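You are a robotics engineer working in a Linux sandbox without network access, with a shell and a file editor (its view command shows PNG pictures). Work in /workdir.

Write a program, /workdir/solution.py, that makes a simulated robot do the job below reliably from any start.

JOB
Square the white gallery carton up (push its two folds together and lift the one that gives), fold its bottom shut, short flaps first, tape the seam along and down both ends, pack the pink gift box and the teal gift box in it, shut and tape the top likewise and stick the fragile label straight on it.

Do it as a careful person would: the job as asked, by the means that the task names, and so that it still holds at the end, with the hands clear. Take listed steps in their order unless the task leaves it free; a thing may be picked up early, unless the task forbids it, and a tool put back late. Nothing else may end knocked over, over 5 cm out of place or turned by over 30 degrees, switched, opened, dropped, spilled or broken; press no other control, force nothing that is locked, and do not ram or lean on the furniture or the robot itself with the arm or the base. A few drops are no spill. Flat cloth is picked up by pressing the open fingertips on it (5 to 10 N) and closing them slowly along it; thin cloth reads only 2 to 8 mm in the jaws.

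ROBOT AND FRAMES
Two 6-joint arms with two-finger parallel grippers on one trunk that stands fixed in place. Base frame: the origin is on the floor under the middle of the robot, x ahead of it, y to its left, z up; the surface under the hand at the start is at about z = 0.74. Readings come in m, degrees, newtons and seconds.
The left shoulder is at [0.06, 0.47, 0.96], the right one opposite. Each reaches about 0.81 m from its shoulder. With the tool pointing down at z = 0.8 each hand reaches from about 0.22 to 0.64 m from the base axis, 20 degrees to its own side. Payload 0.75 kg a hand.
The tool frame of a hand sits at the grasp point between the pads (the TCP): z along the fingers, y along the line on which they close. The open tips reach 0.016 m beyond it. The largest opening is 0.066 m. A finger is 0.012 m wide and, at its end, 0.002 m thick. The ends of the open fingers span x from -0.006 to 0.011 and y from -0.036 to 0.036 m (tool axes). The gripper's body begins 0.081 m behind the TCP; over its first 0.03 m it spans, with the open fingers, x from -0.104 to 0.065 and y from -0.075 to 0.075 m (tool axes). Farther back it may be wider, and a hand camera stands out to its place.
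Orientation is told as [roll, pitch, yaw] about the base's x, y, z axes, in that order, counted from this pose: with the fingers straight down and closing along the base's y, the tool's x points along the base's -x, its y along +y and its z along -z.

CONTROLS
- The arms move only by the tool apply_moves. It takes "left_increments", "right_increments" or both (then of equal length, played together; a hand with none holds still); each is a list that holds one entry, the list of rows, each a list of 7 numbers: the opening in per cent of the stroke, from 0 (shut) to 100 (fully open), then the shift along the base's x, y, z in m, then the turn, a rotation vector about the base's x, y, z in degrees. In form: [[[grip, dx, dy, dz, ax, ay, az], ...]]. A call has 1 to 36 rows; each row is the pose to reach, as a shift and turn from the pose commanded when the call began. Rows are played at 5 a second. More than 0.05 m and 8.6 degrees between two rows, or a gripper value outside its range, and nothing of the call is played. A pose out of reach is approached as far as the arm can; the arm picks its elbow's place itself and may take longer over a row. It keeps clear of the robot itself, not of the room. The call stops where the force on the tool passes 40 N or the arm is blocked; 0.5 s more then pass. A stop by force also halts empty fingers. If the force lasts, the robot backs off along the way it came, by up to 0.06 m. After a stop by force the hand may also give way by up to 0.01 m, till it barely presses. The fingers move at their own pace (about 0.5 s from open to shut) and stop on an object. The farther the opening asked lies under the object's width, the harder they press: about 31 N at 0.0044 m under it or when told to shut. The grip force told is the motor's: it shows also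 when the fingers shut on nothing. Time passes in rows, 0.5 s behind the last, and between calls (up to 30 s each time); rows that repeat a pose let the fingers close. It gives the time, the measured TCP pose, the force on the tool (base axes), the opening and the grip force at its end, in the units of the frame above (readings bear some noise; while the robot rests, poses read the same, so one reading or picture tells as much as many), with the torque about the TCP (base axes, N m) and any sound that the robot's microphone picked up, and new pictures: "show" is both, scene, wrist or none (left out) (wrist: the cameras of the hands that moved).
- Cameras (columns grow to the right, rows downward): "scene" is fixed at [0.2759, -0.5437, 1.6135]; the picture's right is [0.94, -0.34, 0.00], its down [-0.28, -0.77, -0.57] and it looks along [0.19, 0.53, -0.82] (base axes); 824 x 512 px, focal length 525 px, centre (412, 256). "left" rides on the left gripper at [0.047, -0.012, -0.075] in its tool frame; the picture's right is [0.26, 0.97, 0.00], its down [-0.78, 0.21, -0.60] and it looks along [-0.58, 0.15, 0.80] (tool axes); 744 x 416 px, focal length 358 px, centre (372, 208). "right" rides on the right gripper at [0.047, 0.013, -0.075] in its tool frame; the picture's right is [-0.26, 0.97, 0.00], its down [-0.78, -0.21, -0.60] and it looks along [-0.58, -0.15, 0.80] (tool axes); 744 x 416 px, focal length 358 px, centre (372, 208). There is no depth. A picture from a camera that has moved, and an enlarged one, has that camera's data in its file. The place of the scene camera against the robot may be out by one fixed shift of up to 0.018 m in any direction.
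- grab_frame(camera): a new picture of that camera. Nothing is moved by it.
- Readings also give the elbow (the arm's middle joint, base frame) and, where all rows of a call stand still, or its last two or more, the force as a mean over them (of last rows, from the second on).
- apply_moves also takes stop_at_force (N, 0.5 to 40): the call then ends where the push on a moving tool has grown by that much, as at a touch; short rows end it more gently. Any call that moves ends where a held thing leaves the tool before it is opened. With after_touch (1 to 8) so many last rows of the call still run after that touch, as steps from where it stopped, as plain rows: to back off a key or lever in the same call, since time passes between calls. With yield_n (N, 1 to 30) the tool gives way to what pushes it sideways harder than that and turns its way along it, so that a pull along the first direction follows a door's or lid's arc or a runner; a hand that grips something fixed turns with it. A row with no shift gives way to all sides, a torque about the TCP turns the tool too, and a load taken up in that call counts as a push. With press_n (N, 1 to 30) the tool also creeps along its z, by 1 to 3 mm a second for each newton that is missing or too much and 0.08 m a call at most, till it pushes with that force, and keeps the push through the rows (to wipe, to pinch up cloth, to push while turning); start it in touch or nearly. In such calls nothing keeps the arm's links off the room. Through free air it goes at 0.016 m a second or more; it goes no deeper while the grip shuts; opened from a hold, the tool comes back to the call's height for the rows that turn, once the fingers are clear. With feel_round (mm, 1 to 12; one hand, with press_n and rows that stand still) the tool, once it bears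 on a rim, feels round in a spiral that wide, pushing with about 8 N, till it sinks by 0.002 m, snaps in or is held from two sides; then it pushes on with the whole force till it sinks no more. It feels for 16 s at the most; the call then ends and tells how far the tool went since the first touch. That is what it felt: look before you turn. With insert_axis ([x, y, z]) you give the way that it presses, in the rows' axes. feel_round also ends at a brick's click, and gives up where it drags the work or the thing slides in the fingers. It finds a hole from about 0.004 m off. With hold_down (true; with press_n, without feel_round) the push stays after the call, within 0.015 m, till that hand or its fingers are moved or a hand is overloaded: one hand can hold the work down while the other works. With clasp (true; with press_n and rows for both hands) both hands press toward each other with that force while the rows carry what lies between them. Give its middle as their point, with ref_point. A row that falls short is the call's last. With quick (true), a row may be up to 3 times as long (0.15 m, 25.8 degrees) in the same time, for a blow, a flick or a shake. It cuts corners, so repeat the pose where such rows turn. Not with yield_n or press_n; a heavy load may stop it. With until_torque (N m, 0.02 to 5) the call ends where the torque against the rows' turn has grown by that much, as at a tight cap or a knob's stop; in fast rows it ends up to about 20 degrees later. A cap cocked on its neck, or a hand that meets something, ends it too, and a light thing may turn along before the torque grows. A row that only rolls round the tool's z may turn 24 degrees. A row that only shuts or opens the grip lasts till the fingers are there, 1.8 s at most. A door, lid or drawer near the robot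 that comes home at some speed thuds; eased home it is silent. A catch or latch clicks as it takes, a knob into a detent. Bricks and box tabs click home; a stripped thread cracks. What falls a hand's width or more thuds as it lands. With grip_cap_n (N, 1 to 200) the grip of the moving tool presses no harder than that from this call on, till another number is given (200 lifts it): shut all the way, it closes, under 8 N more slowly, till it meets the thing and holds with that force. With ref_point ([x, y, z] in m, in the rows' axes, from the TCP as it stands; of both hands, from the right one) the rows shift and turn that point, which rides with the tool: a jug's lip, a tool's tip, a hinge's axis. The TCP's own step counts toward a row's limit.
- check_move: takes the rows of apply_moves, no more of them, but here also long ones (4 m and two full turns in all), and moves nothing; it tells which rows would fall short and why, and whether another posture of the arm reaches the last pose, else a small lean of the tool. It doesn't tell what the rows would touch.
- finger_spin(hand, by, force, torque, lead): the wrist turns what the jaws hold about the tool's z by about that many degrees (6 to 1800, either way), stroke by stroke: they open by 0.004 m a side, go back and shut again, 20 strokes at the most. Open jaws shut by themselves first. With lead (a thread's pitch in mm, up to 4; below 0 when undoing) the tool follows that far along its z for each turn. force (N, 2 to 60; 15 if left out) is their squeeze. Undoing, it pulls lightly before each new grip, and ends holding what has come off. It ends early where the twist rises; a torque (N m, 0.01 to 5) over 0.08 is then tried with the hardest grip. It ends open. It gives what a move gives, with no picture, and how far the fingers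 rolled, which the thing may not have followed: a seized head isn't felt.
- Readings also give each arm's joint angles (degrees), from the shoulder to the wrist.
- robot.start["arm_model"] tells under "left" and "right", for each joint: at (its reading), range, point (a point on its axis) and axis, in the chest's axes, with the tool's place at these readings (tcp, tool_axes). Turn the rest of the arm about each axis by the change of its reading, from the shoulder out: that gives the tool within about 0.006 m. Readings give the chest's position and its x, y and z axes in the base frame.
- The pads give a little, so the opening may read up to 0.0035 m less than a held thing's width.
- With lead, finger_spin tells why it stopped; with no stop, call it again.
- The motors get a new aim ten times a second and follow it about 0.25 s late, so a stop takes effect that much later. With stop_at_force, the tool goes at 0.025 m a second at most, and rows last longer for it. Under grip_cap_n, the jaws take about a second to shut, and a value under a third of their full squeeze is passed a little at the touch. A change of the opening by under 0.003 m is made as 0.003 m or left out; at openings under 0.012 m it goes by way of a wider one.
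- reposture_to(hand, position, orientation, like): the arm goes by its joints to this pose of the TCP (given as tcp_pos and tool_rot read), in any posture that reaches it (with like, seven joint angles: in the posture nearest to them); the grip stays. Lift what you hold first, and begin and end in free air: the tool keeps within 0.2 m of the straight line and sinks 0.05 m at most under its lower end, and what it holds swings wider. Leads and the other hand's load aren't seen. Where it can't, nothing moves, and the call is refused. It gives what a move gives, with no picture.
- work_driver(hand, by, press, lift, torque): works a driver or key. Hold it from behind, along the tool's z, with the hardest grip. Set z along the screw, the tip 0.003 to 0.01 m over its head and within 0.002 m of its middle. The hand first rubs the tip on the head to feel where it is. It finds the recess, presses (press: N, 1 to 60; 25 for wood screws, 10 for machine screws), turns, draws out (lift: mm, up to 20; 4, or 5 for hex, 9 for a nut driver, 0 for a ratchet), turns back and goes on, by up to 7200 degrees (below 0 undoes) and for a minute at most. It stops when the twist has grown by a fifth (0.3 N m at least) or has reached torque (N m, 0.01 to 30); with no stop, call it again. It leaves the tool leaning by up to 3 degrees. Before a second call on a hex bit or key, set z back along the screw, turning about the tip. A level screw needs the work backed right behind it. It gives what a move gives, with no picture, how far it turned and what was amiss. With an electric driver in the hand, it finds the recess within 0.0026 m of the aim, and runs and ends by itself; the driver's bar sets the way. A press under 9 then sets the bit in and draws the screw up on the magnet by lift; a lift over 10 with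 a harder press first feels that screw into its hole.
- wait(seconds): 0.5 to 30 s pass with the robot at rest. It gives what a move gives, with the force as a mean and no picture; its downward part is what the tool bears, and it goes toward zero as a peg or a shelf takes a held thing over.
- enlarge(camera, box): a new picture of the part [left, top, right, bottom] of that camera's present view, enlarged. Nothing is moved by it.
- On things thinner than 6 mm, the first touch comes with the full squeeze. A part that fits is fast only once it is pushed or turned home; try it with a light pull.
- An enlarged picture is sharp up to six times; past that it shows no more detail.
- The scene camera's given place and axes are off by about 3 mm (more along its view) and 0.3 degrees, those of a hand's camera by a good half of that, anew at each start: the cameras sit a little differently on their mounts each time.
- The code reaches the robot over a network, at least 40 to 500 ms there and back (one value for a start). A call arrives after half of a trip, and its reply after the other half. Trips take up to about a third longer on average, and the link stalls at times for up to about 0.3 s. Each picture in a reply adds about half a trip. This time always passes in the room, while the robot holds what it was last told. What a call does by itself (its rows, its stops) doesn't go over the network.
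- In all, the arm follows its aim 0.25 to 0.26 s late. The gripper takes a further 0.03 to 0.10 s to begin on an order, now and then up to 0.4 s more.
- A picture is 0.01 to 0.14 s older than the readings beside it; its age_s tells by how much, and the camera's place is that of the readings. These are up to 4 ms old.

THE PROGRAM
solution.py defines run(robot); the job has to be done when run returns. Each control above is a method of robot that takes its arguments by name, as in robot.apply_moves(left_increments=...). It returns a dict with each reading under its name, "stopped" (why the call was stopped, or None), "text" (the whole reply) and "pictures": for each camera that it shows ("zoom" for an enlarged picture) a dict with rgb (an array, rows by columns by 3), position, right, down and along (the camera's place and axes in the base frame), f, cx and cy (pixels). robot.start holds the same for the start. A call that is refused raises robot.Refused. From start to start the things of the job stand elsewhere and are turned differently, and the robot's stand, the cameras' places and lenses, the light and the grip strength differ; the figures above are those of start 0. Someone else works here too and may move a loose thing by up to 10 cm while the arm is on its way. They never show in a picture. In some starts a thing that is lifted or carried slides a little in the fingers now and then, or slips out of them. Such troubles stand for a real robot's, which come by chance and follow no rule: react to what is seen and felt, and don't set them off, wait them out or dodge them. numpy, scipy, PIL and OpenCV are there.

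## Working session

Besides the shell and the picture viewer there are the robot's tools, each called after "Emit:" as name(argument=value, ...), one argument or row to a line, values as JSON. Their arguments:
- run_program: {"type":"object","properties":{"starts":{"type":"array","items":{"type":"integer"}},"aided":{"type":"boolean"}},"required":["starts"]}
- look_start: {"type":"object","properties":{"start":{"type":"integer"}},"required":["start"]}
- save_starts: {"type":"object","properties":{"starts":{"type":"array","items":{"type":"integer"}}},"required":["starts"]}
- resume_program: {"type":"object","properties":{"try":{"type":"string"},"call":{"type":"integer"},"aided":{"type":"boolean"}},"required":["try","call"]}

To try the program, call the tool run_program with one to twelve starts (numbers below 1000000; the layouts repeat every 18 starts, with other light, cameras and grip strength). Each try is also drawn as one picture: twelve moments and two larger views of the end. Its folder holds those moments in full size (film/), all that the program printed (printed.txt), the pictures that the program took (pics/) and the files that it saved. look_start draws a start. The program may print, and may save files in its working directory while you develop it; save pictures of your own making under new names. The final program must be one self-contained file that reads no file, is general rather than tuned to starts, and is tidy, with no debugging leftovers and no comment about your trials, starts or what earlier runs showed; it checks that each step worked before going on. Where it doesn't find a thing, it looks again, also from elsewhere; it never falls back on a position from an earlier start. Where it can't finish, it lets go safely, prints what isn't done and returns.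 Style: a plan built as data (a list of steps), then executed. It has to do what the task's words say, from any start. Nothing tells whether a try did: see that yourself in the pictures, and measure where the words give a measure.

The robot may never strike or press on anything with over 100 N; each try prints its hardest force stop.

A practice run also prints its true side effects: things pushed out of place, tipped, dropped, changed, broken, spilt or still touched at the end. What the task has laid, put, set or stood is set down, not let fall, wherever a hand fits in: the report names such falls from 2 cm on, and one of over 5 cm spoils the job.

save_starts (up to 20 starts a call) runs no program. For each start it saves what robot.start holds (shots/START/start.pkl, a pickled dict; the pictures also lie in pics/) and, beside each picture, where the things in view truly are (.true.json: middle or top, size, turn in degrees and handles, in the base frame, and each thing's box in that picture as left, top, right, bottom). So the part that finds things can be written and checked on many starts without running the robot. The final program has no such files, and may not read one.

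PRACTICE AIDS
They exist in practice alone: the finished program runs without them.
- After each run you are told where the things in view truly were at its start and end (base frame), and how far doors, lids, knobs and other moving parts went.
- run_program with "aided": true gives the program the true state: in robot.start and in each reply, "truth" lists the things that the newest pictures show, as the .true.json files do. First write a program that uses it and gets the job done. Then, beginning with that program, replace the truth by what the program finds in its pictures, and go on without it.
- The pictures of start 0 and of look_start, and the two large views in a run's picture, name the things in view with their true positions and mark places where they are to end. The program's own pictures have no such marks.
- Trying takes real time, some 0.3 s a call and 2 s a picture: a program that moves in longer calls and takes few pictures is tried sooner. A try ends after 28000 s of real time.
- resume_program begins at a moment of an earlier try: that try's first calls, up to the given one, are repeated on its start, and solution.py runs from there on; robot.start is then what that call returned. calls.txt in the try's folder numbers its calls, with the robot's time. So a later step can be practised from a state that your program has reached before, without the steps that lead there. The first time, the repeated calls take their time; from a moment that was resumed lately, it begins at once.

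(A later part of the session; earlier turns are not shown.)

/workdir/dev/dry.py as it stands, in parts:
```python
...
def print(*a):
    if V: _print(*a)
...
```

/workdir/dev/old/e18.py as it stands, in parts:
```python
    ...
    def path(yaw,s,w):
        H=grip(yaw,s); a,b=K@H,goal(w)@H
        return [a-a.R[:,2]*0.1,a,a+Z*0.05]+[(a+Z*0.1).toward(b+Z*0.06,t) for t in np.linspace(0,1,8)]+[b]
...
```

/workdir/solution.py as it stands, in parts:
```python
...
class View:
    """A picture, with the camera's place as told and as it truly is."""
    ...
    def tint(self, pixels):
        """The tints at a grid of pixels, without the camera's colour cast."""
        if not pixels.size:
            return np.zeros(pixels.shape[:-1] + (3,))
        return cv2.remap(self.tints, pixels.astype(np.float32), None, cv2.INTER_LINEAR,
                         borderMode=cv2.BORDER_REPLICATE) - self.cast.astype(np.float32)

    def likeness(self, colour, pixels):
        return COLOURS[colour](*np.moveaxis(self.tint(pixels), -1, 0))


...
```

```bash
cd /workdir; sed -n 820,1010p solution.py
```

```text
LENGTH, WIDTH = 0.2, 0.14    # the carton, between its creases
FLAP, CARD, INSET = 0.07, 0.0035, 0.003
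SHORT, LONG, SIDES = (0, 180), (90, 270), (0, 90, 180, 270)
CREASE = {0: 0.047, 90: 0.051, 180: 0.047, 270: 0.051}    # from the middle of each wall
GIFTS = 'pink gift box', 'teal gift box'
GIFT = vec(0.125, 0.056, 0.034)
GIFT_SHAPE, GIFT_LID, GIFT_BASE = (Boxes.spanning((-GIFT[0] / 2, GIFT[0] / 2, -GIFT[1] / 2, GIFT[1] / 2, *span))
                                   for span in ((0, GIFT[2]), (0.014, GIFT[2]), (0, 0.014)))
# The label, and its feeder in the same frame: x toward the red band.
LABEL_END = 0.057
LABEL_SHAPE = Boxes.spanning((-LABEL_END, LABEL_END, -0.038, 0.038, -0.0005, 0))
LABEL_WHITE = Boxes.spanning((-LABEL_END, 0.0365, -0.038, 0.038, -0.0005, 0))
LABEL_BAND = Boxes.spanning((0.0365, LABEL_END, -0.038, 0.038, -0.0005, 0))
FEEDER_TOP = 0.075
FEEDER_LIP = -0.028    # the label stands out beyond this
FEEDER_BODY = Boxes.spanning((-0.022, 0.085, -0.058, 0.058, -FEEDER_TOP, -0.002))
UNDER_LABEL = Boxes.spanning((-LABEL_END, 0, -0.038, 0.038, -FEEDER_TOP, 0))
BOARD_SHAPE = Boxes.spanning(*[(0.03 * k, 0.3, -1, 1, 0.09 * k, 0.09 * k + 0.09) for k in range(3)])
CLUTTER_SHAPE = Boxes.spanning((0.2, 1, -1, 1, 0, 0.11))    # where things may stand that are not yet found
# The tape gun, lying on its side: x toward the nose, z along the rollers.
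GUN_ROLL, ROLL_RADIUS, HUB_RADIUS, TAPE_HALF = vec(0.036, 0.0105, 0), 0.054, 0.037, 0.024
GUN_ROLLER, ROLLER_RADIUS = vec(0.143, -0.051, 0), 0.012
GUN_HANDLE = Boxes.spanning((-0.15, -0.023, -0.0275, -0.007, -0.016, 0.013))
GUN_SHAPE = Boxes.join([GUN_HANDLE, Boxes.spanning(
    (-0.016, 0.092, -0.03, 0.047, -0.029, 0.029), (0, 0.076, -0.046, 0.063, -0.029, 0.029),
    (0.09, 0.134, -0.055, 0, -0.029, 0.026), (0.131, 0.155, -0.0635, -0.0395, -0.029, 0.026))])


class Thing:
    """A rigid thing: its frame, its shape in that frame, its colour, and the parts with and without this colour."""
    spread = 0.01, 0.01, 4    # how far a fit may take the parameters of varied()
    period = 360              # turned by so much, its forms look the same
    tumbled = False           # whether it may have come to lie on another side

    def __init__(self, frame, shape, colour=None, coloured=None, plain=None):
        self.frame, self.shape, self.colour = frame, shape, colour
        self.parts = [coloured or shape] + ([plain] if plain else [])

    def boxes(self):
        return self.shape.at(self.frame)

    def body(self):
        return Boxes.join(self.parts).at(self.frame)

    def coloured_toward(self, eye, points):
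        """Whether the eye, looking toward each point, sees the thing's colour."""
        coloured, *plain = (part.at(self.frame).entries(eye, points).max(-1).min(0) for part in self.parts)
        return coloured < (plain[0] if plain else np.inf)

    def edges(self):
        return self.body().edges(0.005)

    def at(self, frame):
        thing = copy.copy(self)
        thing.frame = frame
        return thing

    def moved(self, x, y, turn):
        return self.at(self.frame.turned(rz(turn), self.frame.p) + vec(x, y, 0))

    def varied(self, parameters):
        return self.moved(*parameters)

    def forms(self):
        """How the thing may look if it is not quite as expected."""
        return [self]

    def shows_its_mark(self, view):
        """Whether the view has what tells the thing from others of its colour."""
        return True

    def on_table(self):
        return self.at(self.frame + Z * (TABLE_TOP - self.boxes().lowest()))

    def own_shape(self):
        return self.boxes().at(self.frame.inverse())


class Gift(Thing):
    """A gift box; it is known by the colour of its lid."""
    period = 180

    def __init__(self, frame, colour):
        super().__init__(frame, GIFT_SHAPE, colour, GIFT_LID, GIFT_BASE)

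    def forms(self):
        if not self.tumbled:
            return [self]
        ups = sorted([*self.frame.R.T, *-self.frame.R.T], key=lambda up: -up[2])
        return [self.at(self.frame.righted(up)).on_table().moved(0, 0, turn) for turn in (0, 90) for up in ups]

    def middle(self):
        return self.frame(0, 0, GIFT[2] / 2)

    def is_upright(self):
        return self.frame.R[2, 2] > 0.7


class Feeder(Thing):
    """The feeder, with the frame of the label on it. Seat is how far the label is out of its proper place."""

    def __init__(self, frame, seat=Frame(Z * 0)):
        body = FEEDER_BODY.at(seat.inverse())
        super().__init__(frame, Boxes.join([body, UNDER_LABEL]), 'grey', Boxes.join([body, LABEL_WHITE]))
        self.seat = seat

    def with_label_at(self, frame):
        return Feeder(frame, self.seat @ self.frame.inverse() @ frame)

    def pinch_depth(self):
        """How much of the label's end the fingers can take, clear of the lip."""
        return min(0.017, FEEDER_LIP - 0.005 - self.seat(-LABEL_END, 0, 0)[0])


def disc(middle, radius, half):
    """A cylinder along z, made of boxes."""
    turns = rz(np.arange(0, 180, 15))
    return Boxes(np.tile(middle, (len(turns), 1)), turns, vec(radius, 0.1316 * radius, half))


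def ring(middle, radius, step):
    """Points round a circle about z, and its directions there."""
    turns = rz(np.arange(0, 360, step))
    return middle + radius * turns[..., 0], turns[..., 1]


def strip(a, b, width, z0, z1):
    """A box on the left of the line from a to b, between two heights."""
    a, b = vec(*a, 0), vec(*b, 0)
    return Boxes.spanning((0, np.linalg.norm(b - a), 0, width, z0, z1)).at(Frame(a, rz(heading(b - a))))


class Gun(Thing):
    """The tape gun; it is known by its red handle and its amber tape, which the grey side plate may hide."""
    band = strip((0.125, -0.039), (0.085, 0.033), 0.0003, -TAPE_HALF, TAPE_HALF)
    bright = Boxes.join([GUN_HANDLE, disc(GUN_ROLL, ROLL_RADIUS, TAPE_HALF), band])
    dull = Boxes.join([disc(GUN_ROLLER, ROLLER_RADIUS, 0.026),
                       strip((0.072, 0.028), (-0.035, 0.028), 0.056, -0.03, -0.027),
                       strip((0.15, -0.042), (0.072, 0.028), 0.015, -0.03, -0.027),
                       strip((0, -0.0335), (0.12, -0.052), 0.035, -0.03, -0.027)])

    def __init__(self, frame):
        super().__init__(frame, GUN_SHAPE, 'glowing', self.bright, self.dull)

    def forms(self):
        return [self.at(Frame(self.frame.p, rz(heading(self.frame.R[:, 0])) @ rx(roll))).on_table()
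                for roll in ((0, 180) if self.tumbled else (0,))]

    def shows_its_mark(self, view):
        """Wood may be as amber as the tape, but not as red as the handle."""
        handle = self.frame(grid((-0.14, -0.032), (-0.02, -0.014), 0.006))
        roll = disc(GUN_ROLL, ROLL_RADIUS, TAPE_HALF).at(self.frame)
        shown = handle[view.shows(handle) & ~roll.hide(view.frame.p, handle)]
        return view.likeness('red', view.project(shown)[None]).sum() > 4 + 0.3 * len(shown)

    def edges(self):
        rings = [ring(GUN_ROLL + Z * TAPE_HALF, HUB_RADIUS, 7.5)] + [
            ring(middle + Z * side * half, radius, step) for side in (-1, 1) for middle, radius, half, step in
            ((GUN_ROLL, ROLL_RADIUS, TAPE_HALF, 7.5), (GUN_ROLLER, ROLLER_RADIUS, 0.026, 6))]
        points, ways = self.band.edges(0.004)
        lengthwise = np.abs(ways[:, 2]) < 0.5
        points, ways = map(np.concatenate, zip(GUN_HANDLE.edges(0.008), (points[lengthwise], ways[lengthwise]), *rings))
        return self.frame(points), ways @ self.frame.R.T


class Carton(Thing):
    """The carton. Its frame lies in its middle, x along the seams, z toward the flaps in work.
    A wall is named by the heading of its outer face, a flap by its wall and its end (1 upper, -1 lower).
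    Skew is how far the short walls are turned from square; flap angles count inward from straight."""
    period = 180

    def __init__(self, frame, skew, flaps, front):
        super().__init__(frame, None, 'white')
        self.skew, self.flaps, self.front = skew, flaps, front

    @property
    def spread(self):
        """A flap stays straight until it is bent; the carton can rock only where it stands on its flaps."""
        in_work = self.frame.R[2, 2] > 0.7 and not self.is_shut(1)
        flaps = [10 if end == 1 and in_work or 4 < self.flaps[side, end] < 80 else 0.3
                 for end in (1, -1) for side in SIDES]
        rock = 0.8 if abs(self.frame.R[2, 2]) > 0.7 else 0.05
        return 0.01, 0.01, 4, rock, rock, 5, *flaps

    def is_shut(self, end):
        return min(self.flaps[side, end] for side in LONG) >= 85

    def bent(self, flaps, skew=None):
        return Carton(self.frame, self.skew if skew is None else skew, {**self.flaps, **flaps}, self.front)
```

```bash
cd /workdir; sed -n 330,400p solution.py; cat runs/171_start167/printed.txt; tail -30 runs/171_start167/calls.txt | cut -c1-160; ls runs/171_start167/pics | grep png | tr '\n' ' '; grep -n "def search\|def find\|def detect\|def seek\|def survey\|not found\|def hunt\|def spot" solution.py
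```

```text
        cells = np.clip(pixels // 8, 0, np.array(self.unhidden.shape[::-1]) - 1).astype(int)
        return self.within(pixels) & self.unhidden[cells[..., 1], cells[..., 0]]

    @cached_property
    def tints(self):
        """Per pixel: the logarithms of brightness, of red over blue and of green over both."""
        red, green, blue = cv2.split(np.log(cv2.GaussianBlur(self.rgb.astype(np.float32), (0, 0), 0.7) + 4))
        light = (red + green + blue) / 3
        return cv2.merge([light - np.percentile(light[::4, ::4], 92), red - blue, green - (red + blue) / 2])

    def tint(self, pixels):
        """The tints at a grid of pixels, without the camera's colour cast."""
        if not pixels.size:
            return np.zeros(pixels.shape[:-1] + (3,))
        return cv2.remap(self.tints, pixels.astype(np.float32), None, cv2.INTER_LINEAR,
                         borderMode=cv2.BORDER_REPLICATE) - self.cast.astype(np.float32)

    def likeness(self, colour, pixels):
        return COLOURS[colour](*np.moveaxis(self.tint(pixels), -1, 0))


# ------------------------------------------------------------------ motion

class Drive:
    """How far each joint's order has to lead it against sag and friction; learnt on the way."""

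    def __init__(self):
        self.up, self.down = JOINT_FRICTION.copy(), -JOINT_FRICTION
        self.way = np.zeros(6)         # the way each joint last went, from -1 to 1
        self.learnt_at = np.full(6, 999.0)

    def order(self, q, way):
        return q - joint_sag(q) + (1 + way) / 2 * self.up + (1 - way) / 2 * self.down

    def learn(self, q, miss):
        miss = 0.6 * np.clip(miss, -1.5, 1.5) * (np.abs(self.way) > 0.8)
        elsewhere = np.abs(q - self.learnt_at).max() > 8
        self.up += miss * ((self.way > 0) | elsewhere)
        self.down += miss * ((self.way < 0) | elsewhere)
        middle, half = (self.up + self.down) / 2, (self.up - self.down) / 2
        half = np.clip(half, 0.4 * JOINT_FRICTION, 1.8 * JOINT_FRICTION)
        self.up, self.down, self.learnt_at = middle + half, middle - half, q


class Rig:
    """Moves the hands to true poses."""

    def __init__(self, robot):
        self.robot, self.reading = robot, dict(robot.start)
        self.arms = {h: Arm(h) for h in HANDS}
        self.drives = {h: Drive() for h in HANDS}
        self.goal = {h: self.q(h) for h in HANDS}         # joint readings aimed at
        self.command = {h: self.read_pose(h) for h in HANDS}    # what the robot was last told
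        self.adrift = set(HANDS)                          # hands whose command is known only roughly
        self.opening = {h: STROKE for h in HANDS}
        self.loads = {h: None for h in HANDS}             # boxes that ride on a tool, in its axes
        self.scene_errors = np.zeros(6)

    def call(self, name, **arguments):
        try:
            reply = getattr(self.robot, name)(**arguments)
        except self.robot.Refused as refusal:
            raise Trouble(f'{name} was refused: {refusal}')
        self.reading.update(reply)
        return reply

    def read_pose(self, h):
        R = Rotation.from_euler('xyz', self.reading[h + '_tool_rot'], degrees=True).as_matrix()
        return Frame(self.reading[h + '_tcp_pos'], R @ DOWN)

    def q(self, h):
find the other things: the teal gift box was not found
find the other things: the teal gift box was not found
find the other things: the teal gift box was not found
find the other things: the teal gift box was not found
Not done: find the other things; square the carton up; stand the carton with its bottom up; fold the short flaps of the bottom; fold the long flaps of the bottom; tape the bottom; turn the carton over; pack the pink gift box; pack the teal gift box; stand the carton with its top up; fold the short flaps of the top; fold the long flaps of the top; tape the top; put the gun back; lay the label on; press the label down
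230 460.3 s grab_frame
231 462.9 s apply_moves
232 465.9 s apply_moves
233 467.3 s wait
234 467.7 s grab_frame
235 469.8 s apply_moves
236 472.8 s apply_moves
237 474.2 s wait
238 474.6 s grab_frame
239 477.4 s apply_moves
240 480.8 s apply_moves
241 482.2 s wait
242 482.6 s grab_frame
243 485.3 s apply_moves
244 488.4 s apply_moves
245 489.8 s wait
246 490.1 s grab_frame
247 492.7 s apply_moves
248 495.8 s apply_moves
249 497.2 s wait
250 497.5 s grab_frame
251 499.6 s apply_moves
252 501.5 s apply_moves
253 502.9 s wait
254 503.2 s grab_frame
255 504.8 s apply_moves
256 507.6 s apply_moves
257 509.0 s wait
258 509.4 s grab_frame
259 511.5 s apply_moves
000_left.png 000_right.png 000_scene.png 003_scene.png 004_zoom.png 008_left.png 014_left.png 021_left.png 027_left.png 031_left.png 035_left.png 041_right.png 049_right.png 055_right.png 062_right.png 068_right.png 074_right.png 080_zoom.png 084_zoom.png 088_right.png 090_zoom.png 091_zoom.png 095_right.png 100_left.png 104_left.png 109_left.png 114_right.png 118_left.png 123_left.png 128_left.png 132_right.png 137_right.png 141_right.png 144_zoom.png 148_right.png 152_left.png 157_left.png 161_left.png 166_right.png 170_left.png 175_left.png 179_left.png 183_left.png 188_right.png 192_right.png 196_right.png 200_zoom.png 203_right.png 207_left.png 212_left.png 216_left.png 220_right.png 225_left.png 229_left.png 233_left.png 238_left.png 242_right.png 246_right.png 250_right.png 254_zoom.png 257_right.png 261_left.png 265_left.png 270_left.png 274_right.png 278_left.png 283_left.png 287_left.png 291_right.png 295_right.png 300_right.png 674:def find_route(start, goal, gaps, margin=0.015):
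1371:    def survey(self, name, first):
1451:    def find_flat_carton(self):
1465:            raise Trouble('the flat carton was not found')
1519:    def search(self, name, thing):
1535:        raise Trouble(f'the {name} was not found')
2726:    def find_things(self):
```

View /workdir/runs/171_start167/pics/003_scene.png

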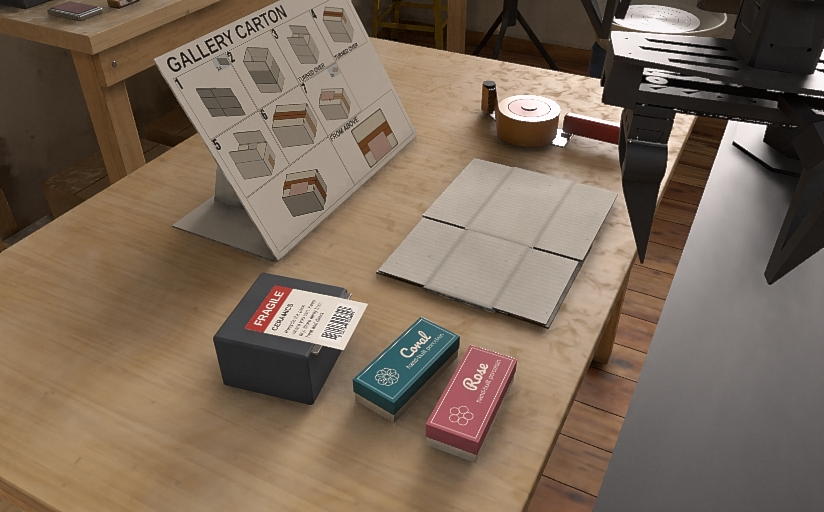

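```bash
cd /workdir; sed -n 1130,1560p solution.py; sed -n 2720,2745p solution.py
```

```text
                                                 self.normals * self.scale[:, None])
        coloured = thing.coloured_toward(eye, eye + view.rays(beside.reshape(-1, 2))).reshape(4, -1)
        self.side = np.trunc(vec(1, 1, -1, -1) @ coloured / 2)

    def offsets(self, points, frame=None):
        """How far across its edge each point of another pose of the thing appears, in metres."""
        return ((self.view.project(points[self.index], frame) - self.pixels) * self.normals).sum(1) / self.scale

    def profiles(self, colour, reach):
        """Across each edge: how much the picture looks like an edge there, and like the thing's border."""
        across = np.linspace(-reach, reach, 2 * STEPS + 1) * self.scale[:, None]
        lines = self.pixels[:, None] + across[..., None] * self.normals[:, None]
        gap = np.maximum(0.8, 1.5 * reach / STEPS * self.scale)[:, None, None] * self.normals[:, None]
        run = (0.0012 * self.scale)[:, None, None] * self.along[:, None]
        change = sum(self.view.tint(lines + gap + k * run) - self.view.tint(lines - gap + k * run) for k in (-1, 0, 1))
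        strength = np.linalg.norm(change * vec(1, 1.5, 1.5), axis=-1) / 3
        like = sum(self.view.likeness(colour, lines - k * gap) - self.view.likeness(colour, lines + k * gap)
                   for k in (0.5, 1.5, 3)) / 3
        seen = self.view.within(lines)
        return seen * strength / (strength + 0.15), seen * like * self.side[:, None]

    def judge(self, colour):
        """Marks the points at which the picture has an edge, and those at which it has the thing's border.
        Gives the evidence for the outline as a whole."""
        edge, border = (profile[:, STEPS - 2:STEPS + 3].max(1) for profile in self.profiles(colour, 0.014))
        inner = self.pixels - self.normals * (self.side * np.maximum(2, 0.002 * self.scale))[:, None]
        self.sharp = edge > 0.4
        coloured = (self.side != 0) & (self.view.likeness(colour, inner[None])[0] > 0.2)
        self.borne = (border > 0.25) | self.sharp & coloured
        return (edge - 0.35).sum() + (border - 0.25 * np.abs(self.side)).sum()


def climb(profiles, slopes, start, reach):
    """The change of parameters, in spreads, that lays the edges best on their profiles."""
    random, n = np.random.default_rng(0), len(start)
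    slopes = (slopes * STEPS / reach).astype(np.float32)
    rows = np.arange(len(profiles), dtype=np.float32)
    profiles = profiles.astype(np.float32)

    def score(changes):
        columns = STEPS + changes.astype(np.float32) @ slopes.T
        values = cv2.remap(profiles, columns, np.broadcast_to(rows, columns.shape).copy(), cv2.INTER_LINEAR,
                           borderValue=0.1)
        return values.sum(1) - ((start + changes) ** 2).sum(1)

    moving = np.maximum((np.abs(slopes) > 0.2 * np.abs(slopes).max(0)).mean(0), 0.02) ** -0.5
    metric = (slopes * moving).T @ (slopes * moving) / len(slopes) / (0.35 * STEPS) ** 2 + np.eye(n)
    spread = np.linalg.inv(metric)
    best, cover = np.zeros(n), spread
    for _ in range(12):
        changes = random.multivariate_normal(best, cover, 300)
        elite = changes[np.argsort(-score(changes))[:30]]
        cover = 0.3 * cover + 0.7 * (elite - best).T @ (elite - best) / len(elite) * 0.7
        best = elite.mean(0)
    for size in (2.0, 0.3):
        for k in range(n):
            changes = best + np.outer(np.linspace(-size, size, 41), np.eye(n)[k]) / np.sqrt(metric[k, k])
            best = changes[np.argmax(score(changes))]
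    return best


class Fit:
    """build(parameters), fitted to views. Borne is the share of the thing's border that the pictures
    bear out; slack is how loosely they fix each parameter, in spreads."""

    def __init__(self, build, spread, views, reaches=(0.024, 0.009, 0.004)):
        spread = np.asarray(spread, float)
        p, self.borne, self.merit, self.slack = np.zeros(len(spread)), 0.0, 0.0, np.ones(len(spread))
        for reach in reaches + (None,):
            self.thing = build(p * spread)
            self.outlines = [o for o in (Outline(view, self.thing) for view in views) if len(o.index)]
            border = sum(np.abs(o.side).sum() for o in self.outlines)
            if border < 8:
                return
            nudged = [build((p + 0.01 * e) * spread).edges()[0] for e in np.eye(len(p))]
            slopes = np.concatenate([np.column_stack([o.offsets(points) / 0.01 for points in nudged])
                                     for o in self.outlines])
            if reach:
                profiles = np.concatenate([sum(o.profiles(self.thing.colour, reach)) for o in self.outlines])
                p = p + climb(profiles, slopes, p, reach)
        for o in self.outlines:
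            o.judge(self.thing.colour)
        widest = max(self.outlines, key=lambda o: np.abs(o.side).sum())
        self.borne = max(sum(o.borne.sum() for o in self.outlines) / border,
                         widest.borne.sum() / (np.abs(widest.side).sum() + 5))
        firm = slopes[np.concatenate([o.sharp | o.borne for o in self.outlines])] / 0.004
        self.slack = np.sqrt(np.diag(np.linalg.inv(firm.T @ firm + np.eye(len(p)))))
        self.merit = self.sure() + self.borne + len(firm) / (len(slopes) + 20)

    def sure(self):
        return (self.borne > SURE and (self.slack[:3] < (0.4, 0.4, 0.75)).all()
                and any(self.thing.shows_its_mark(o.view) for o in self.outlines))


def border_contrast(thing, views, shifts):
    """For each shift of the thing, how well its colour ends at its border, from -1 to 1."""
    score, count = np.zeros(len(shifts)), np.zeros(len(shifts))
    points, ways = thing.edges()
    some = np.linspace(0, len(points) - 1, min(len(points), 240)).astype(int)
    points, ways = points[some], ways[some]
    tiles = np.round(shifts / 0.12) @ vec(1, 100, 0)
    for view in views:
        for tile in np.unique(tiles):
            here = tiles == tile
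            eye = view.frame.p - shifts[here].mean(0)
            aside = unit(np.cross(ways, points - eye))
            behind, ahead = (thing.coloured_toward(eye, points + s * 0.0007 * aside) for s in (-1, 1))
            border = behind != ahead
            if not border.any():
                continue
            outward = aside[border] * np.where(behind[border], 0.007, -0.007)[:, None]
            inner, outer = (view.project(points[border] + s * outward + shifts[here, None]) for s in (-1, 1))
            seen = view.open_at(inner) & view.open_at(outer)
            contrast = view.likeness(thing.colour, inner) - view.likeness(thing.colour, outer)
            score[here] += (seen * contrast).mean(1)
            count[here] += seen.mean(1)
    return score / (np.maximum(count, 0.6) + 0.2)


def locate(guesses, views, shifts, most=5):
    """The likeliest shifted guesses, no two of them alike."""
    found = []
    for thing in guesses:
        faces = thing.body().faces(3)
        pixels = [view.project(faces + shifts[:, None]) for view in views]
        likely = shifts[np.max([view.open_at(p) * view.likeness(thing.colour, p)
                                for view, p in zip(views, pixels)], axis=(0, 2)) > 0.5]
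        if len(likely):
            scores = border_contrast(thing, views, likely)
            found.append((scores.max(), thing.at(thing.frame + likely[np.argmax(scores)])))
    best = []
    for _, thing in sorted(found, key=lambda f: -f[0]):
        if not any(np.abs(thing.edges()[0] - better.edges()[0]).max() < 0.025 for better in best):
            best.append(thing)
        if len(best) == most:
            break
    return best


def evidence(thing, views):
    outlines = [Outline(view, thing) for view in views]
    return sum(outline.judge(thing.colour) for outline in outlines if len(outline.index))


def best_fit(things, views):
    return max((Fit(thing.varied, thing.spread, views) for thing in things), key=lambda fit: fit.merit, default=None)


def grid(xs, ys, step):
    x, y = np.meshgrid(np.arange(xs[0], xs[1] + 1e-6, step), np.arange(ys[0], ys[1] + 1e-6, step))
    return np.column_stack([x.ravel(), y.ravel(), np.zeros(x.size)])


# ----------------------------------------------------------------- looking

RESTS = [vec(waist, lean, elbow, 0, 180 - lean - elbow, 0) for lean, elbow in ((-15, 125), (-25, 105))
         for waist in range(-50, 71, 20)]
ERROR_SPREAD = np.r_[[1, 1, 1, 3, 3, 4], [4] * 3, [2] * 3, [0.2] * 3]
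SCENE_SPREAD = np.r_[[10] * 3, [0.4] * 3]
TABLE_GRID = grid((0.244, 0.72), (-0.74, 0.44), 0.008)
SEARCH_SPOTS = [('right', (0.47, -0.5)), ('left', (0.47, 0.2)), ('right', (0.47, -0.2)), ('left', (0.47, 0)),
                ('right', (0.33, -0.55)), ('right', (0.56, -0.6)), ('right', (0.35, -0.35))]
NEARBY = grid((-0.12, 0.12), (-0.12, 0.12), 0.008)


def looking(h, point, yaw, pitch, roll, distance):
    """The tool frame from which the hand's camera sees the point clear of the fingers."""
    gaze = unit(vec(-0.66, 0.1 if h == 'left' else -0.1, 0.75))
    return placed(point, aimed(yaw, pitch, roll), CAMERA_PLACE[h] + distance * gaze)


class Eyes(Mover):
    """Takes pictures, and keeps the things' places and the robot's own errors up to date."""

    def __init__(self, robot):
        super().__init__(robot)
        self.held = {}     # hand: what it holds
        self.casts = {}    # each camera's colour cast
        self.overview = None    # a whole picture of the scene camera
        self.views = []         # those of the last glance

    def own_boxes(self, h, q=None):
        return arm_boxes(self.arms[h], self.q(h) if q is None else q, self.tool(h))

    def picture(self, camera, name=None, points=None):
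        """A view for finding the named thing; the scene camera's is enlarged round the points."""
        picture = None
        if camera == 'scene' and points is not None:
            pixels, size = self.overview.project(points), np.array(self.overview.rgb.shape[1::-1])
            middle, half = (pixels.min(0) + pixels.max(0)) / 2, np.ptp(pixels, axis=0) / 2 + 0.05 * self.overview.f
            half = np.minimum(max(half / size) * size, size / 2)
            middle = np.clip(middle, half, size - half)
            box = np.r_[middle - half, middle + half].astype(int).tolist()
            picture = self.call('enlarge', camera='scene', box=box)['pictures']['zoom']
        view = self.view(camera, picture)
        view.arms = Boxes.join([finger_boxes(self.width(h)).at(self.pose(h)) if h == camera else
                                arm_boxes(self.arms[h], self.q(h), hand_boxes(self.width(h))).grown(0.003)
                                for h in HANDS])
        view.blockers = Boxes.join([view.arms] + [thing.boxes() for other_name, thing in self.things.items()
                                                  if other_name not in (name, 'clutter')]
                                   + [load.at(self.pose(h)) for h, load in self.loads.items()
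                                      if load is not None and self.held[h].name != name])
        view.cast = self.casts.get(camera, np.zeros(3))
        return view

    def clear_view(self, points, hands=HANDS):
        """Takes out of the scene camera's way whichever of these arms hides the points."""
        points = points[::max(1, len(points) // 150)]
        for h in hands:
            def hidden(q):
                return self.own_boxes(h, q).grown(0.01).hide(self.overview.frame.p, points).mean()
            if hidden(self.goal[h]) > 0.06:
                self.rest(h, hidden)

    def rest(self, h, cost=lambda q: 0):
        rests = np.array(RESTS)
        free = rests[arm_boxes(self.arms[h], rests, self.tool(h)).gaps(self.surroundings(h), 0.04) > 0.03]
        if not len(free):
            raise Trouble(f'there is no place for the {h} arm to wait')
        self.travel(h, min(free, key=lambda q: cost(q) + abs(q[0] - min(self.goal[h][0], 10)) / 3000))

    def lookouts(self, h, point, distances, facing, within):
        """Joint angles from which the hand's camera sees the point from about this side, the handiest first."""
        def a_look(*option):
            return [looking(h, point, *option)]

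        options = [(yaw, pitch, roll, distance) for distance in distances for roll in (0, 60, -60, 120, -120, 180)
                   for pitch in (0, -20, 25, 50) for yaw in range(-90, 91, 30)]
        options = [o for o in options if unit(a_look(*o)[0](CAMERA_PLACE[h]) - point) @ facing >= cosd(within)]
        ranking = self.choose(h, a_look, options, skip=0)
        return [q[0] for score, _, q in ranking if score > 0.6 * ranking[0][0]]

    def point_camera(self, h, point, distance, facing=Z, within=45):
        opening = STROKE if self.loads[h] is None else None
        self.travel(h, self.lookouts(h, point, [distance], facing, within)[0], opening)
        self.call('wait', seconds=0.5)

    def look(self, h, name, *where):
        self.point_camera(h, *where)
        return self.picture(h, name)

    def survey(self, name, first):
        """Views of the table for finding a thing: this one, then those of the hands from spot after spot."""
        yield first
        for h, spot in SEARCH_SPOTS:
            view = self.look(h, name, vec(*spot, TABLE_TOP), 0.36)
            self.rest(h)
            yield view

    def sight(self, view, carton, spread, reaches):
        """The outline of the flat carton in a view whose camera may be out by this much, or None."""
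        middle = carton.frame.p + grid((-0.08, 0.08), (-0.12, 0.12), 0.01)
        middle = middle[view.shows(middle)]
        if len(middle) < 30:
            return None
        view.cast = view.cast + np.median(view.tint(view.project(middle)[None])[0], 0) * vec(0, 1, 1)
        fit = Fit(lambda p: carton.at(carton.frame.turned(spin(p[:3]), view.frame.p) + p[3:]),
                  np.repeat(spread, 3), [view], reaches)
        return fit.outlines[0] if fit.borne > SURE else None

    def adjust(self, carton, outlines):
        """Finds the errors of arms and cameras, and the carton's place, that explain its outlines."""
        spread = np.r_[ERROR_SPREAD, ERROR_SPREAD, SCENE_SPREAD, 0.02, 0.02, 3]
        points = carton.frame.local(carton.edges()[0])

        def parts(x):
            x = x * spread
            return {'left': x[:15], 'right': x[15:30], None: x[30:36]}, carton.moved(*x[36:])

        def misses(x):
            errors, moved = parts(x)
            offsets = [o.offsets(moved.frame(points), o.view.camera(errors[o.view.arm and o.view.arm.name]))[o.sharp]
                       * np.sqrt(20 / o.sharp.sum()) / 0.0004 for o in outlines]
            return np.concatenate(offsets + [x])

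        solution = least_squares(misses, np.zeros(len(spread)), loss='soft_l1', f_scale=3)
        errors, moved = parts(solution.x)
        for h in HANDS:
            self.arms[h].errors = errors[h]
        self.scene_errors = errors[None]
        self.overview.frame = self.overview.camera(self.scene_errors)
        return moved

    def calibrate(self):
        """Looks at the flat carton from all sides with all cameras. Tells whether it lay still meanwhile."""
        carton, outlines = self.things['carton'], []

        def from_above():
            self.clear_view(carton.edges()[0])
            view = self.picture('scene', 'carton', carton.edges()[0])
            return self.sight(view, carton, (0.4, 0.012), (0.03, 0.012, 0.005))

        first = from_above()
        for h in HANDS:
            point = carton.frame.p + Y * 0.05 * self.arms[h].side
            postures = np.array(self.lookouts(h, point, (0.3, 0.23, 0.38), Z, 58))
            visited, good = [], []
            while len(good) < 6 and len(visited) < 12:
                apart = np.min([np.linalg.norm((postures - q) * vec(2, 1.5, 1.5, 1, 1.5, 0.8), axis=1)
                                for q in visited], axis=0) if visited else -np.arange(len(postures))
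                visited.append(postures[np.argmax(apart)])
                self.travel(h, visited[-1], STROKE)
                self.call('wait', seconds=0.6)
                outline = self.sight(self.picture(h, 'carton'), carton, (4, 0.008), (0.07, 0.03, 0.012, 0.005, 0.003))
                if outline is not None:
                    good.append(outline)
            if len(good) < 5:
                return False
            self.casts[h] = np.median([o.view.cast for o in good], 0)
            outlines += good
            self.rest(h)
        last = from_above()
        if first is None or last is None:
            return False
        _, i, j = np.intersect1d(first.index, last.index, return_indices=True)
        if np.median(np.linalg.norm(first.points[i] - last.points[j], axis=1)) > 0.004:
            return False
        self.casts['scene'] = last.view.cast
        self.things['carton'] = self.adjust(carton, outlines + [first, last])
        return True

    def find_flat_carton(self):
        """The bare wood gives each view's colour cast. The leaflet board is the next white thing behind the carton."""
        table = grid((0.3, 0.7), (-0.45, 0.35), 0.02) + Z * TABLE_TOP
        self.clear_view(table)
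        scene = self.picture('scene', 'carton')
        for view in self.survey('carton', scene):
            wood = np.median(view.tint(view.project(table[view.shows(table)])[None])[0], 0)
            view.cast = view.cast + (wood - vec(0, 0.33, 0.04)) * vec(0, 1, 1)
            guesses = locate([flat_carton().moved(0, 0, turn) for turn in range(-30, 31, 6)], [view], TABLE_GRID, 2)
            fit = max((Fit(lambda p: guess.moved(*p), Thing.spread, [view]) for guess in guesses),
                      key=lambda fit: fit.merit, default=None)
            if fit is not None and fit.borne > 0.5:
                break
        else:
            raise Trouble('the flat carton was not found')
        self.things['carton'], self.casts['scene'] = fit.thing, scene.cast
        x, y, _ = fit.thing.frame.p
        behind = np.arange(x + 0.15, 0.95, 0.005)
        strips = np.stack(np.broadcast_arrays(behind[:, None], y + np.linspace(-0.2, 0.2, 41), TABLE_TOP), -1)
        white = scene.likeness('white', scene.project(strips)).mean(1) > 0.25
        foot = behind[np.argmax(np.r_[white[:-1], True])]
        self.things.setdefault('board', Thing(Frame(vec(foot, 0, TABLE_TOP)), BOARD_SHAPE))

    def match(self, thing, views):
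        """The best fit of the thing at its known place or, failing that, anywhere near it."""
        fit = Fit(thing.varied, thing.spread, views)
        if fit.sure() and fit.borne > 0.88:
            return fit
        for form in thing.forms():
            guesses = locate([form.moved(0, 0, turn) for turn in range(-40, 41, 8)], views, NEARBY, 3)
            rival = best_fit(guesses, views)
            if rival and rival.merit > fit.merit + 0.05:
                fit = rival
            if fit.sure() and fit.borne > 0.85:
                break
        return fit

    def adopt(self, name, views):
        fit = self.match(self.things[name], views)
        if fit.sure():
            self.things[name] = fit.thing
        return fit.sure()

    def glance(self, name, *hands):
        """Tells whether the thing is found with the scene camera and those of these hands, which stay put."""
        points, cameras = self.things[name].edges()[0], hands
        if self.overview.within(self.overview.project(points)).mean() > 0.5:
            self.clear_view(points, [h for h in HANDS if h not in hands])
            cameras = 'scene', *hands
        self.views = [self.picture(camera, name, points) for camera in cameras]
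        return bool(cameras) and self.adopt(name, self.views)

    def inspect(self, name):
        """Tells whether the thing is found with the camera of the nearer hand that is free."""
        middle = self.things[name].edges()[0].mean(0)
        for h in sorted(set(HANDS) - set(self.held), key=lambda h: self.arms[h].side * (-0.1 - middle[1])):
            with contextlib.suppress(NoPosture):
                view = self.look(h, name, middle, 0.33)
                self.rest(h)
                return self.adopt(name, [view])
        return False

    def see(self, name):
        """Finds a thing anew: with the arms out of the way, else from a hand, else all over the table."""
        if not self.glance(name) and not self.inspect(name):
            self.search(name, self.things[name])
        return self.things[name]

    def search(self, name, thing):
        """Looks for a thing all over the table, with the scene camera and then with those of the hands.
        A find that is not plain has to be borne out by a second look."""
        table, known = TABLE_GRID + Z * TABLE_TOP, dict(self.things)
        turns = range(-thing.period // 2, thing.period // 2, 10)
        guesses = [form.moved(0, 0, turn) for form in thing.forms() for turn in turns]
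        guesses = [guess.at(guess.frame - guess.frame.p * vec(1, 1, 0)) for guess in guesses]
        self.clear_view(table)
        for view in self.survey(name, self.picture('scene', name, table)):
            fits = [Fit(guess.varied, guess.spread, [view]) for guess in locate(guesses, [view], TABLE_GRID)]
            fits = [fit for fit in fits if fit.sure() and self.room(name, [fit.thing.frame], fit.thing) > -0.015]
            for fit in sorted(fits, key=lambda fit: -fit.merit):
                self.things[name] = fit.thing
                if fit.borne > 0.96 and view.shows(fit.thing.edges()[0]).mean() > 0.8 or self.inspect(name):
                    return
                self.things = dict(known)
        raise Trouble(f'the {name} was not found')


# ---------------------------------------------------------------- handling

Held = namedtuple('Held', 'name thing grip')    # grip: the tool's frame in the thing's
Way = namedtuple('Way', 'hand path options opening ignore skip', defaults=((), 2))    # as for Mover.choose
LEAD, TRAIL = vec(0.0005, 0, 0.017), vec(0.01, 0, 0.017)    # the two corners of a finger's end
FULL_GRIP = 200


def backed(frame, distance):
    return frame - frame.R[:, 2] * distance


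def touching(point, R):
    """The tool frame that has the lowest corner of its shut fingers at the point."""
    corners = [corner + Y * y for corner in (LEAD, TRAIL) for y in (-0.002, 0.002)]
    return placed(point, R, min(corners, key=lambda corner: R[2] @ corner))


class Hands(Eyes):
    """Takes hold of things and lets them go."""

    def go(self, h, path, step=0.02, **pace):
        self.move(step, **pace, **{h: path})
        self.find_flat_carton()
        self.calibrated = self.calibrate()

    def all_found(self):
        return 'clutter' not in self.things

    def find_things(self):
        wanted = {'gun': Gun(Frame(Z * 0)).on_table(),
                  **{name: Gift(Frame(Z * TABLE_TOP), name.split()[0]) for name in GIFTS},
                  'feeder': Feeder(Frame(Z * 0)).on_table()}
        for name, thing in wanted.items():
            if name not in self.things:
                self.search(name, thing)
        del self.things['clutter']

    def recover(self, trouble=None):
        """Gets the hands clear and sets down what they hold, except the label while there is hope for it."""
        had_gun = 'gun' not in self.things and self.all_found()
        for h in HANDS:
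            if h in self.held and isinstance(trouble, Slipped):
                self.release(h, self.opening[h])
            elif h in self.held and self.held[h].name == 'carton':
                self.go(h, self.aim(h) - Z * (self.carried(h).boxes().lowest() - TABLE_TOP), 0.008)
                self.release(h, 0.03)
        for h in ('right', 'left') * 2:
            with contextlib.suppress(Trouble):
```

```bash
cd /workdir; cat > /tmp/t.py <<'E'
import sys, json, numpy as np
sys.path.insert(0,'/workdir')
import solution as S
from PIL import Image
for n in ('003_scene',):
    p=json.load(open(f'runs/171_start167/pics/{n}.json')); print(p)
    p['rgb']=np.array(Image.open(f'runs/171_start167/pics/{n}.png'))
    v=S.View(p)
    for name,px in (('teal top',(405,368)),('teal top2',(440,335)),('teal side',(425,385)),('teal end',(375,398)),('pink',(470,400)),('carton',(500,215))):
        g=np.array([[[px[0]+i,px[1]+j] for i in range(-2,3)] for j in range(-2,3)],float)
        print(name,p['rgb'][px[1],px[0]],v.tint(g).mean((0,1)).round(2),v.likeness('teal',g).mean().round(2))
E
python3 /tmp/t.py; cat dev/evalf.py | head -60
```

```text
{'position': [0.148, 0.6221, 1.3447], 'right': [-0.8868, -0.4621, 0.0], 'down': [-0.2768, 0.5311, -0.8008], 'along': [0.3701, -0.7102, -0.5989], 'f': 703.4, 'cx': 412.0, 'cy': 256.0, 'age_s': 0.082}
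teal top [ 51  93 100] [-0.61 -0.56  0.22] 1.0
teal top2 [165 186 185] [-0.36 -0.29  0.13] 1.0
teal side [60 50 41] [-1.22  0.31  0.02] 0.0
teal end [29 49 48] [-1.3  -0.44  0.24] 0.99
pink [167  89  97] [-0.36  0.53 -0.35] 0.0
carton [183 170 158] [0.04 0.14 0.  ] 0.0
"true and false gun fits"
exec(open('/workdir/dev/lib.py').read())
part=int(sys.argv[1])
class R:
    Refused=Exception
def measures(f,v):
    o=[o for o in f.outlines if o.view is v][0]; b=o.side!=0
    step=o.normals*(o.side*np.maximum(2,0.004*o.scale))[:,None]
    inner,outer=(v.likeness('glowing',(o.pixels+s*step)[None])[0][b] for s in(-1,1))
    P=Boxes.spanning((-0.145,-0.03,-0.022,-0.012,-0.008,0.006)).at(f.thing.frame).edges(0.01)[0]
    m=v.shows(P)&~Boxes.join([disc(GUN_ROLL,ROLL_RADIUS,TAPE_HALF)]).at(f.thing.frame).hide(v.frame.p,P)
    t=v.tint(v.project(P[m])[None])[0] if m.sum()>4 else np.full((1,3),np.nan)
    return dict(borne=f.borne,sure=f.sure(),inner=inner.mean(),outer=outer.mean(),seen=m.mean(),tint=np.median(t,0),red=v.likeness('red',v.project(P[m])[None]).mean() if m.sum()>4 else np.nan)
gun=Gun(Frame(Z*0)).on_table()
guesses=[gun.moved(0,0,t) for t in range(-180,180,10)]
out=[]
def true_of(t): return Gun(Frame(vec(*t['centre']),rz(t['yaw'])))
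def treat(tag,v,T,search):
    pickle.dump(out,open(f"/tmp/evalf{part}.pkl","wb")); _print(tag,flush=True)
    if T is not None:
        f=Fit(T.varied,T.spread,[v])
        if f.borne>0 and f.thing.frame.near(T.frame,0.02,8): out.append(dict(tag=tag,true=True,**measures(f,v)))
    if search:
        for g in locate(guesses,[v],TABLE_GRID,6):
            f=Fit(g.varied,g.spread,[v])
            if f.borne>0.55 and (T is None or not f.thing.frame.near(T.frame,0.03,15)): out.append(dict(tag=tag,true=False,off=None if T is None else np.linalg.norm(f.thing.frame.p-T.frame.p),p=f.thing.frame.p,yaw=heading(f.thing.frame.R[:,0]),**measures(f,v)))
if part==0:
    for s in sorted(map(int,os.listdir('/workdir/shots'))):
        R.start=pickle.load(open(f'/workdir/shots/{s}/start.pkl','rb')); g=Job(R)
        g.overview=v=g.view('scene',R.start['pictures']['scene']); g.call=lambda *a,**k:{'pictures':R.start['pictures']}
        v=g.picture('scene','gun')
        table = grid((0.3, 0.7), (-0.45, 0.35), 0.02) + Z * TABLE_TOP
        T=shot_truth(s); c=T.get('carton')
        if c:
            P=vec(*c['centre'])+grid((-.08,.08),(-.2,.08),0.01); P=P[v.shows(P)]
            if len(P)>20: v.cast=np.median(v.tint(v.project(P)[None])[0],0)*vec(0,1,1)
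        t=T.get('red tape gun')
        treat(('shot',s),v,true_of(t) if t else None,True)
else:
    last={}
    for r in sorted(os.listdir('/workdir/runs'))[::-1]:
        if int(r[:3])<110 or not os.path.exists(f'/workdir/runs/{r}/v'): continue
        s=r.split('start')[1]
        if last.get(s,0)>=2: continue
        k=0
        for f in sorted(glob.glob(f'/workdir/runs/{r}/v/*.pkl')):
            try: d=pickle.load(open(f,'rb'))
            except Exception: break
            t=d['truth'].get('red tape gun')
            if d['name']!='gun' or not t or t['centre'][2]>0.772 or t.get('tilt',0)>3: continue
            treat((r,int(f[-8:-4]),d['camera']),d['view'],true_of(t),k<3); k+=1
        last[s]=last.get(s,0)+(k>0)
pickle.dump(out,open(f'/tmp/evalf{part}.pkl','wb'))
```

```bash
cd /workdir; grep -n "def room" -A22 solution.py; grep -n "def view" -A14 solution.py; grep -n "def flat_carton" -A8 solution.py; grep -n "'board'" solution.py; sed -n 1,40p dev/lib.py; sed -n 1,6p runs/171_start167/calls.txt; sed -n 68,100p runs/171_start167/calls.txt; ls shots | tr '\n' ' '
```

```text
812:    def room(self, name, frames, thing=None):
813-        """The least gap between the thing at these frames and the other things."""
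814-        others = [one.boxes() for other_name, one in self.things.items() if other_name not in (name, 'clutter')]
815-        p, R = np.array([f.p for f in frames]), np.array([f.R for f in frames])
816-        return (thing or self.things[name]).own_shape().carried(p, R).gaps(Boxes.join([TRUNK] + others)).min()
817-
818-
819-# ------------------------------------------------------------------ things
820-
821-LENGTH, WIDTH = 0.2, 0.14    # the carton, between its creases
822-FLAP, CARD, INSET = 0.07, 0.0035, 0.003
823-SHORT, LONG, SIDES = (0, 180), (90, 270), (0, 90, 180, 270)
824-CREASE = {0: 0.047, 90: 0.051, 180: 0.047, 270: 0.051}    # from the middle of each wall
825-GIFTS = 'pink gift box', 'teal gift box'
826-GIFT = vec(0.125, 0.056, 0.034)
827-GIFT_SHAPE, GIFT_LID, GIFT_BASE = (Boxes.spanning((-GIFT[0] / 2, GIFT[0] / 2, -GIFT[1] / 2, GIFT[1] / 2, *span))
828-                                   for span in ((0, GIFT[2]), (0.014, GIFT[2]), (0, 0.014)))
829-# The label, and its feeder in the same frame: x toward the red band.
830-LABEL_END = 0.057
831-LABEL_SHAPE = Boxes.spanning((-LABEL_END, LABEL_END, -0.038, 0.038, -0.0005, 0))
832-LABEL_WHITE = Boxes.spanning((-LABEL_END, 0.0365, -0.038, 0.038, -0.0005, 0))
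833-LABEL_BAND = Boxes.spanning((0.0365, LABEL_END, -0.038, 0.038, -0.0005, 0))
834-FEEDER_TOP = 0.075
427:    def view(self, camera, picture=None):
428-        picture = picture or self.call('grab_frame', camera=camera)['pictures'][camera]
429-        view = View(picture) if camera == 'scene' else View(picture, self.arms[camera], self.q(camera))
430-        view.frame = view.camera(self.scene_errors if camera == 'scene' else self.arms[camera].errors)
431-        return view
432-
433-    def repose(self, h, q):
434-        """Goes to joint readings by an absolute order, after which the command is known exactly.
435-        Tells whether the robot took the order."""
436-        pose = self.arms[h].nominal(q - joint_sag(q))
437-        rpy = Rotation.from_matrix(pose.R @ DOWN).as_euler('xyz', degrees=True)
438-        try:
439-            self.call('reposture_to', hand=h, position=pose.p.tolist(), orientation=rpy.tolist(),
440-                      like=np.insert(q, 2, 0).tolist())
441-        except Trouble:
1103:def flat_carton():
1104-    """The carton as it comes: on its front wall, with its bottom flaps toward the robot."""
1105-    flaps = {(side, end): 0.0 for side in SIDES for end in (1, -1)}
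1106-    return Carton(Frame(vec(0, 0, 0), np.column_stack([Y, -Z, -X])), -88.0, flaps, 90).on_table()
1107-
1108-
1109-# ------------------------------------------------- fitting shapes to pictures
1110-
1111-STEPS = 24    # samples on either side of an edge
1472:        self.things.setdefault('board', Thing(Frame(vec(foot, 0, TABLE_TOP)), BOARD_SHAPE))
"loads the sources for offline use"
import glob,pickle,builtins,json,sys,os,time
for _f in sorted(glob.glob('/workdir/src/[a-y]_*.py')): exec(compile(open(_f).read(),_f,'exec'))
_print=print
if os.path.exists('/workdir/dev/dev3.py'): exec(open('/workdir/dev/dev3.py').read()); print=_print
np.set_printoptions(suppress=True,linewidth=200)
def rundir(run): return glob.glob(f'/workdir/runs/{run}'+('' if '_' in str(run) else '*'))[0]
def state(run,n): return pickle.load(open(rundir(run)+f'/st/{n}.pkl','rb'))
from PIL import Image
def loadpic(path):
    p=json.load(open(path[:-4]+'.json')); p['rgb']=np.array(Image.open(path).convert('RGB')); return p
def shot_truth(s):
    T={}
    for x in sorted(glob.glob(f'/workdir/shots/{s}/pics/*.true.json')):
        d=json.load(open(x))
        for t in (d if isinstance(d,list) else d.get('things',d)): T[t['name'].replace('white gallery ','')]=t
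    return T
def plan_view(v,F,xr,yr,res=0.0005,grid=0.02):
    xs=np.arange(xr[0],xr[1],res); ys=np.arange(yr[1],yr[0],-res); P=F(np.stack([*np.meshgrid(xs,ys),np.zeros((len(ys),len(xs)))],-1))
    im=cv2.remap(v.rgb,v.project(P).astype(np.float32),None,cv2.INTER_LINEAR)
    if grid:
        for x in np.arange(np.ceil(xr[0]/grid),xr[1]/grid)*grid:
            u=int(round((x-xr[0])/res)); im[::3,min(u,len(xs)-1)]=(0,255,255); cv2.putText(im,f'{x*1000:.0f}',(u+1,10),0,0.35,(0,0,255))
        for y in np.arange(np.ceil(yr[0]/grid),yr[1]/grid)*grid:
            u=int(round((yr[1]-y)/res)); im[min(u,len(ys)-1),::3]=(0,255,255); cv2.putText(im,f'{y*1000:.0f}',(1,u-2),0,0.35,(0,0,255))
    return im
def overlay(v,thing,k=1.0,box=None):
    o=Outline(v,thing); im=cv2.resize(v.rgb,None,fx=k,fy=k,interpolation=cv2.INTER_AREA if k<1 else cv2.INTER_CUBIC)
    for u,s in zip((o.pixels+0.5)*k-0.5,o.side): cv2.circle(im,tuple(int(round(x*8)) for x in u),8,(255,0,0) if s else (0,0,255),-1,cv2.LINE_AA,3)
    if box and len(o.pixels): a=np.maximum(o.pixels.min(0)*k-15,0).astype(int); b=(o.pixels.max(0)*k+15).astype(int); im=im[a[1]:b[1],a[0]:b[0]]
    return im
def show(ims,cols=1,name='m'):
    h=max(i.shape[0] for i in ims); w=max(i.shape[1] for i in ims); rows=-(-len(ims)//cols); M=np.zeros((rows*h,cols*w,3),np.uint8)
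    for k,i in enumerate(ims): M[k//cols*h:k//cols*h+i.shape[0],k%cols*w:k%cols*w+i.shape[1]]=i if i.ndim==3 else i[...,None]
    Image.fromarray(M).save(f'/workdir/pics/{name}.png')
def saved(run,cam=None,name=None):
    "the saved pictures of a run"
    for f in sorted(glob.glob(rundir(run)+'/v/*.pkl')):
        d=pickle.load(open(f,'rb')); d['n']=int(f[-8:-4])
        if cam in (None,d['camera']) and name in (None,d['name']): yield d
1 0.9 s reposture_to
2 4.2 s apply_moves
3 4.6 s grab_frame
4 8.6 s enlarge
5 13.5 s apply_moves
6 14.9 s wait
68 176.1 s enlarge
69 177.9 s enlarge
70 180.6 s apply_moves
71 181.9 s wait
72 182.3 s grab_frame
73 183.9 s apply_moves
74 186.8 s apply_moves
75 188.1 s wait
76 188.5 s grab_frame
77 190.6 s apply_moves
78 194.0 s apply_moves
79 195.3 s wait
80 195.7 s grab_frame
81 198.3 s apply_moves
82 201.5 s apply_moves
83 202.9 s wait
84 203.3 s grab_frame
85 206.0 s apply_moves
86 209.0 s apply_moves
87 210.3 s wait
88 210.7 s grab_frame
89 212.8 s apply_moves
90 215.8 s apply_moves
91 217.2 s wait
92 217.6 s grab_frame
93 220.4 s apply_moves
94 223.7 s apply_moves
95 225.1 s wait
96 225.5 s grab_frame
97 228.2 s apply_moves
98 231.2 s apply_moves
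99 232.7 s wait
100 233.0 s grab_frame
0 1 10 1000 1001 1002 1003 1004 1005 1006 1007 1008 1009 1010 1011 1012 1013 1014 1015 1016 1017 1018 1019 1020 1021 1022 1023 1024 1025 1026 1027 1028 1029 1030 1031 1032 1033 1034 1035 1036 1037 1038 1039 1040 1041 1042 1043 1044 1045 1046 1047 1048 1049 1050 1051 1052 1053 1054 1055 1056 1057 1058 1059 1060 1061 1062 1063 1064 1065 1066 1067 1068 1069 1070 1071 11 114 12 13 132 14 15 150 16 17 2 24 3 36 4 41 42 49 5 54 59 6 60 67 7 78 8 9 96 
```

Emit:
save_starts(
  starts=[167],
)

```text
shots/167: start.pkl, pics/000_scene.true.json, pics/000_right.true.json, pics/000_left.true.json
```

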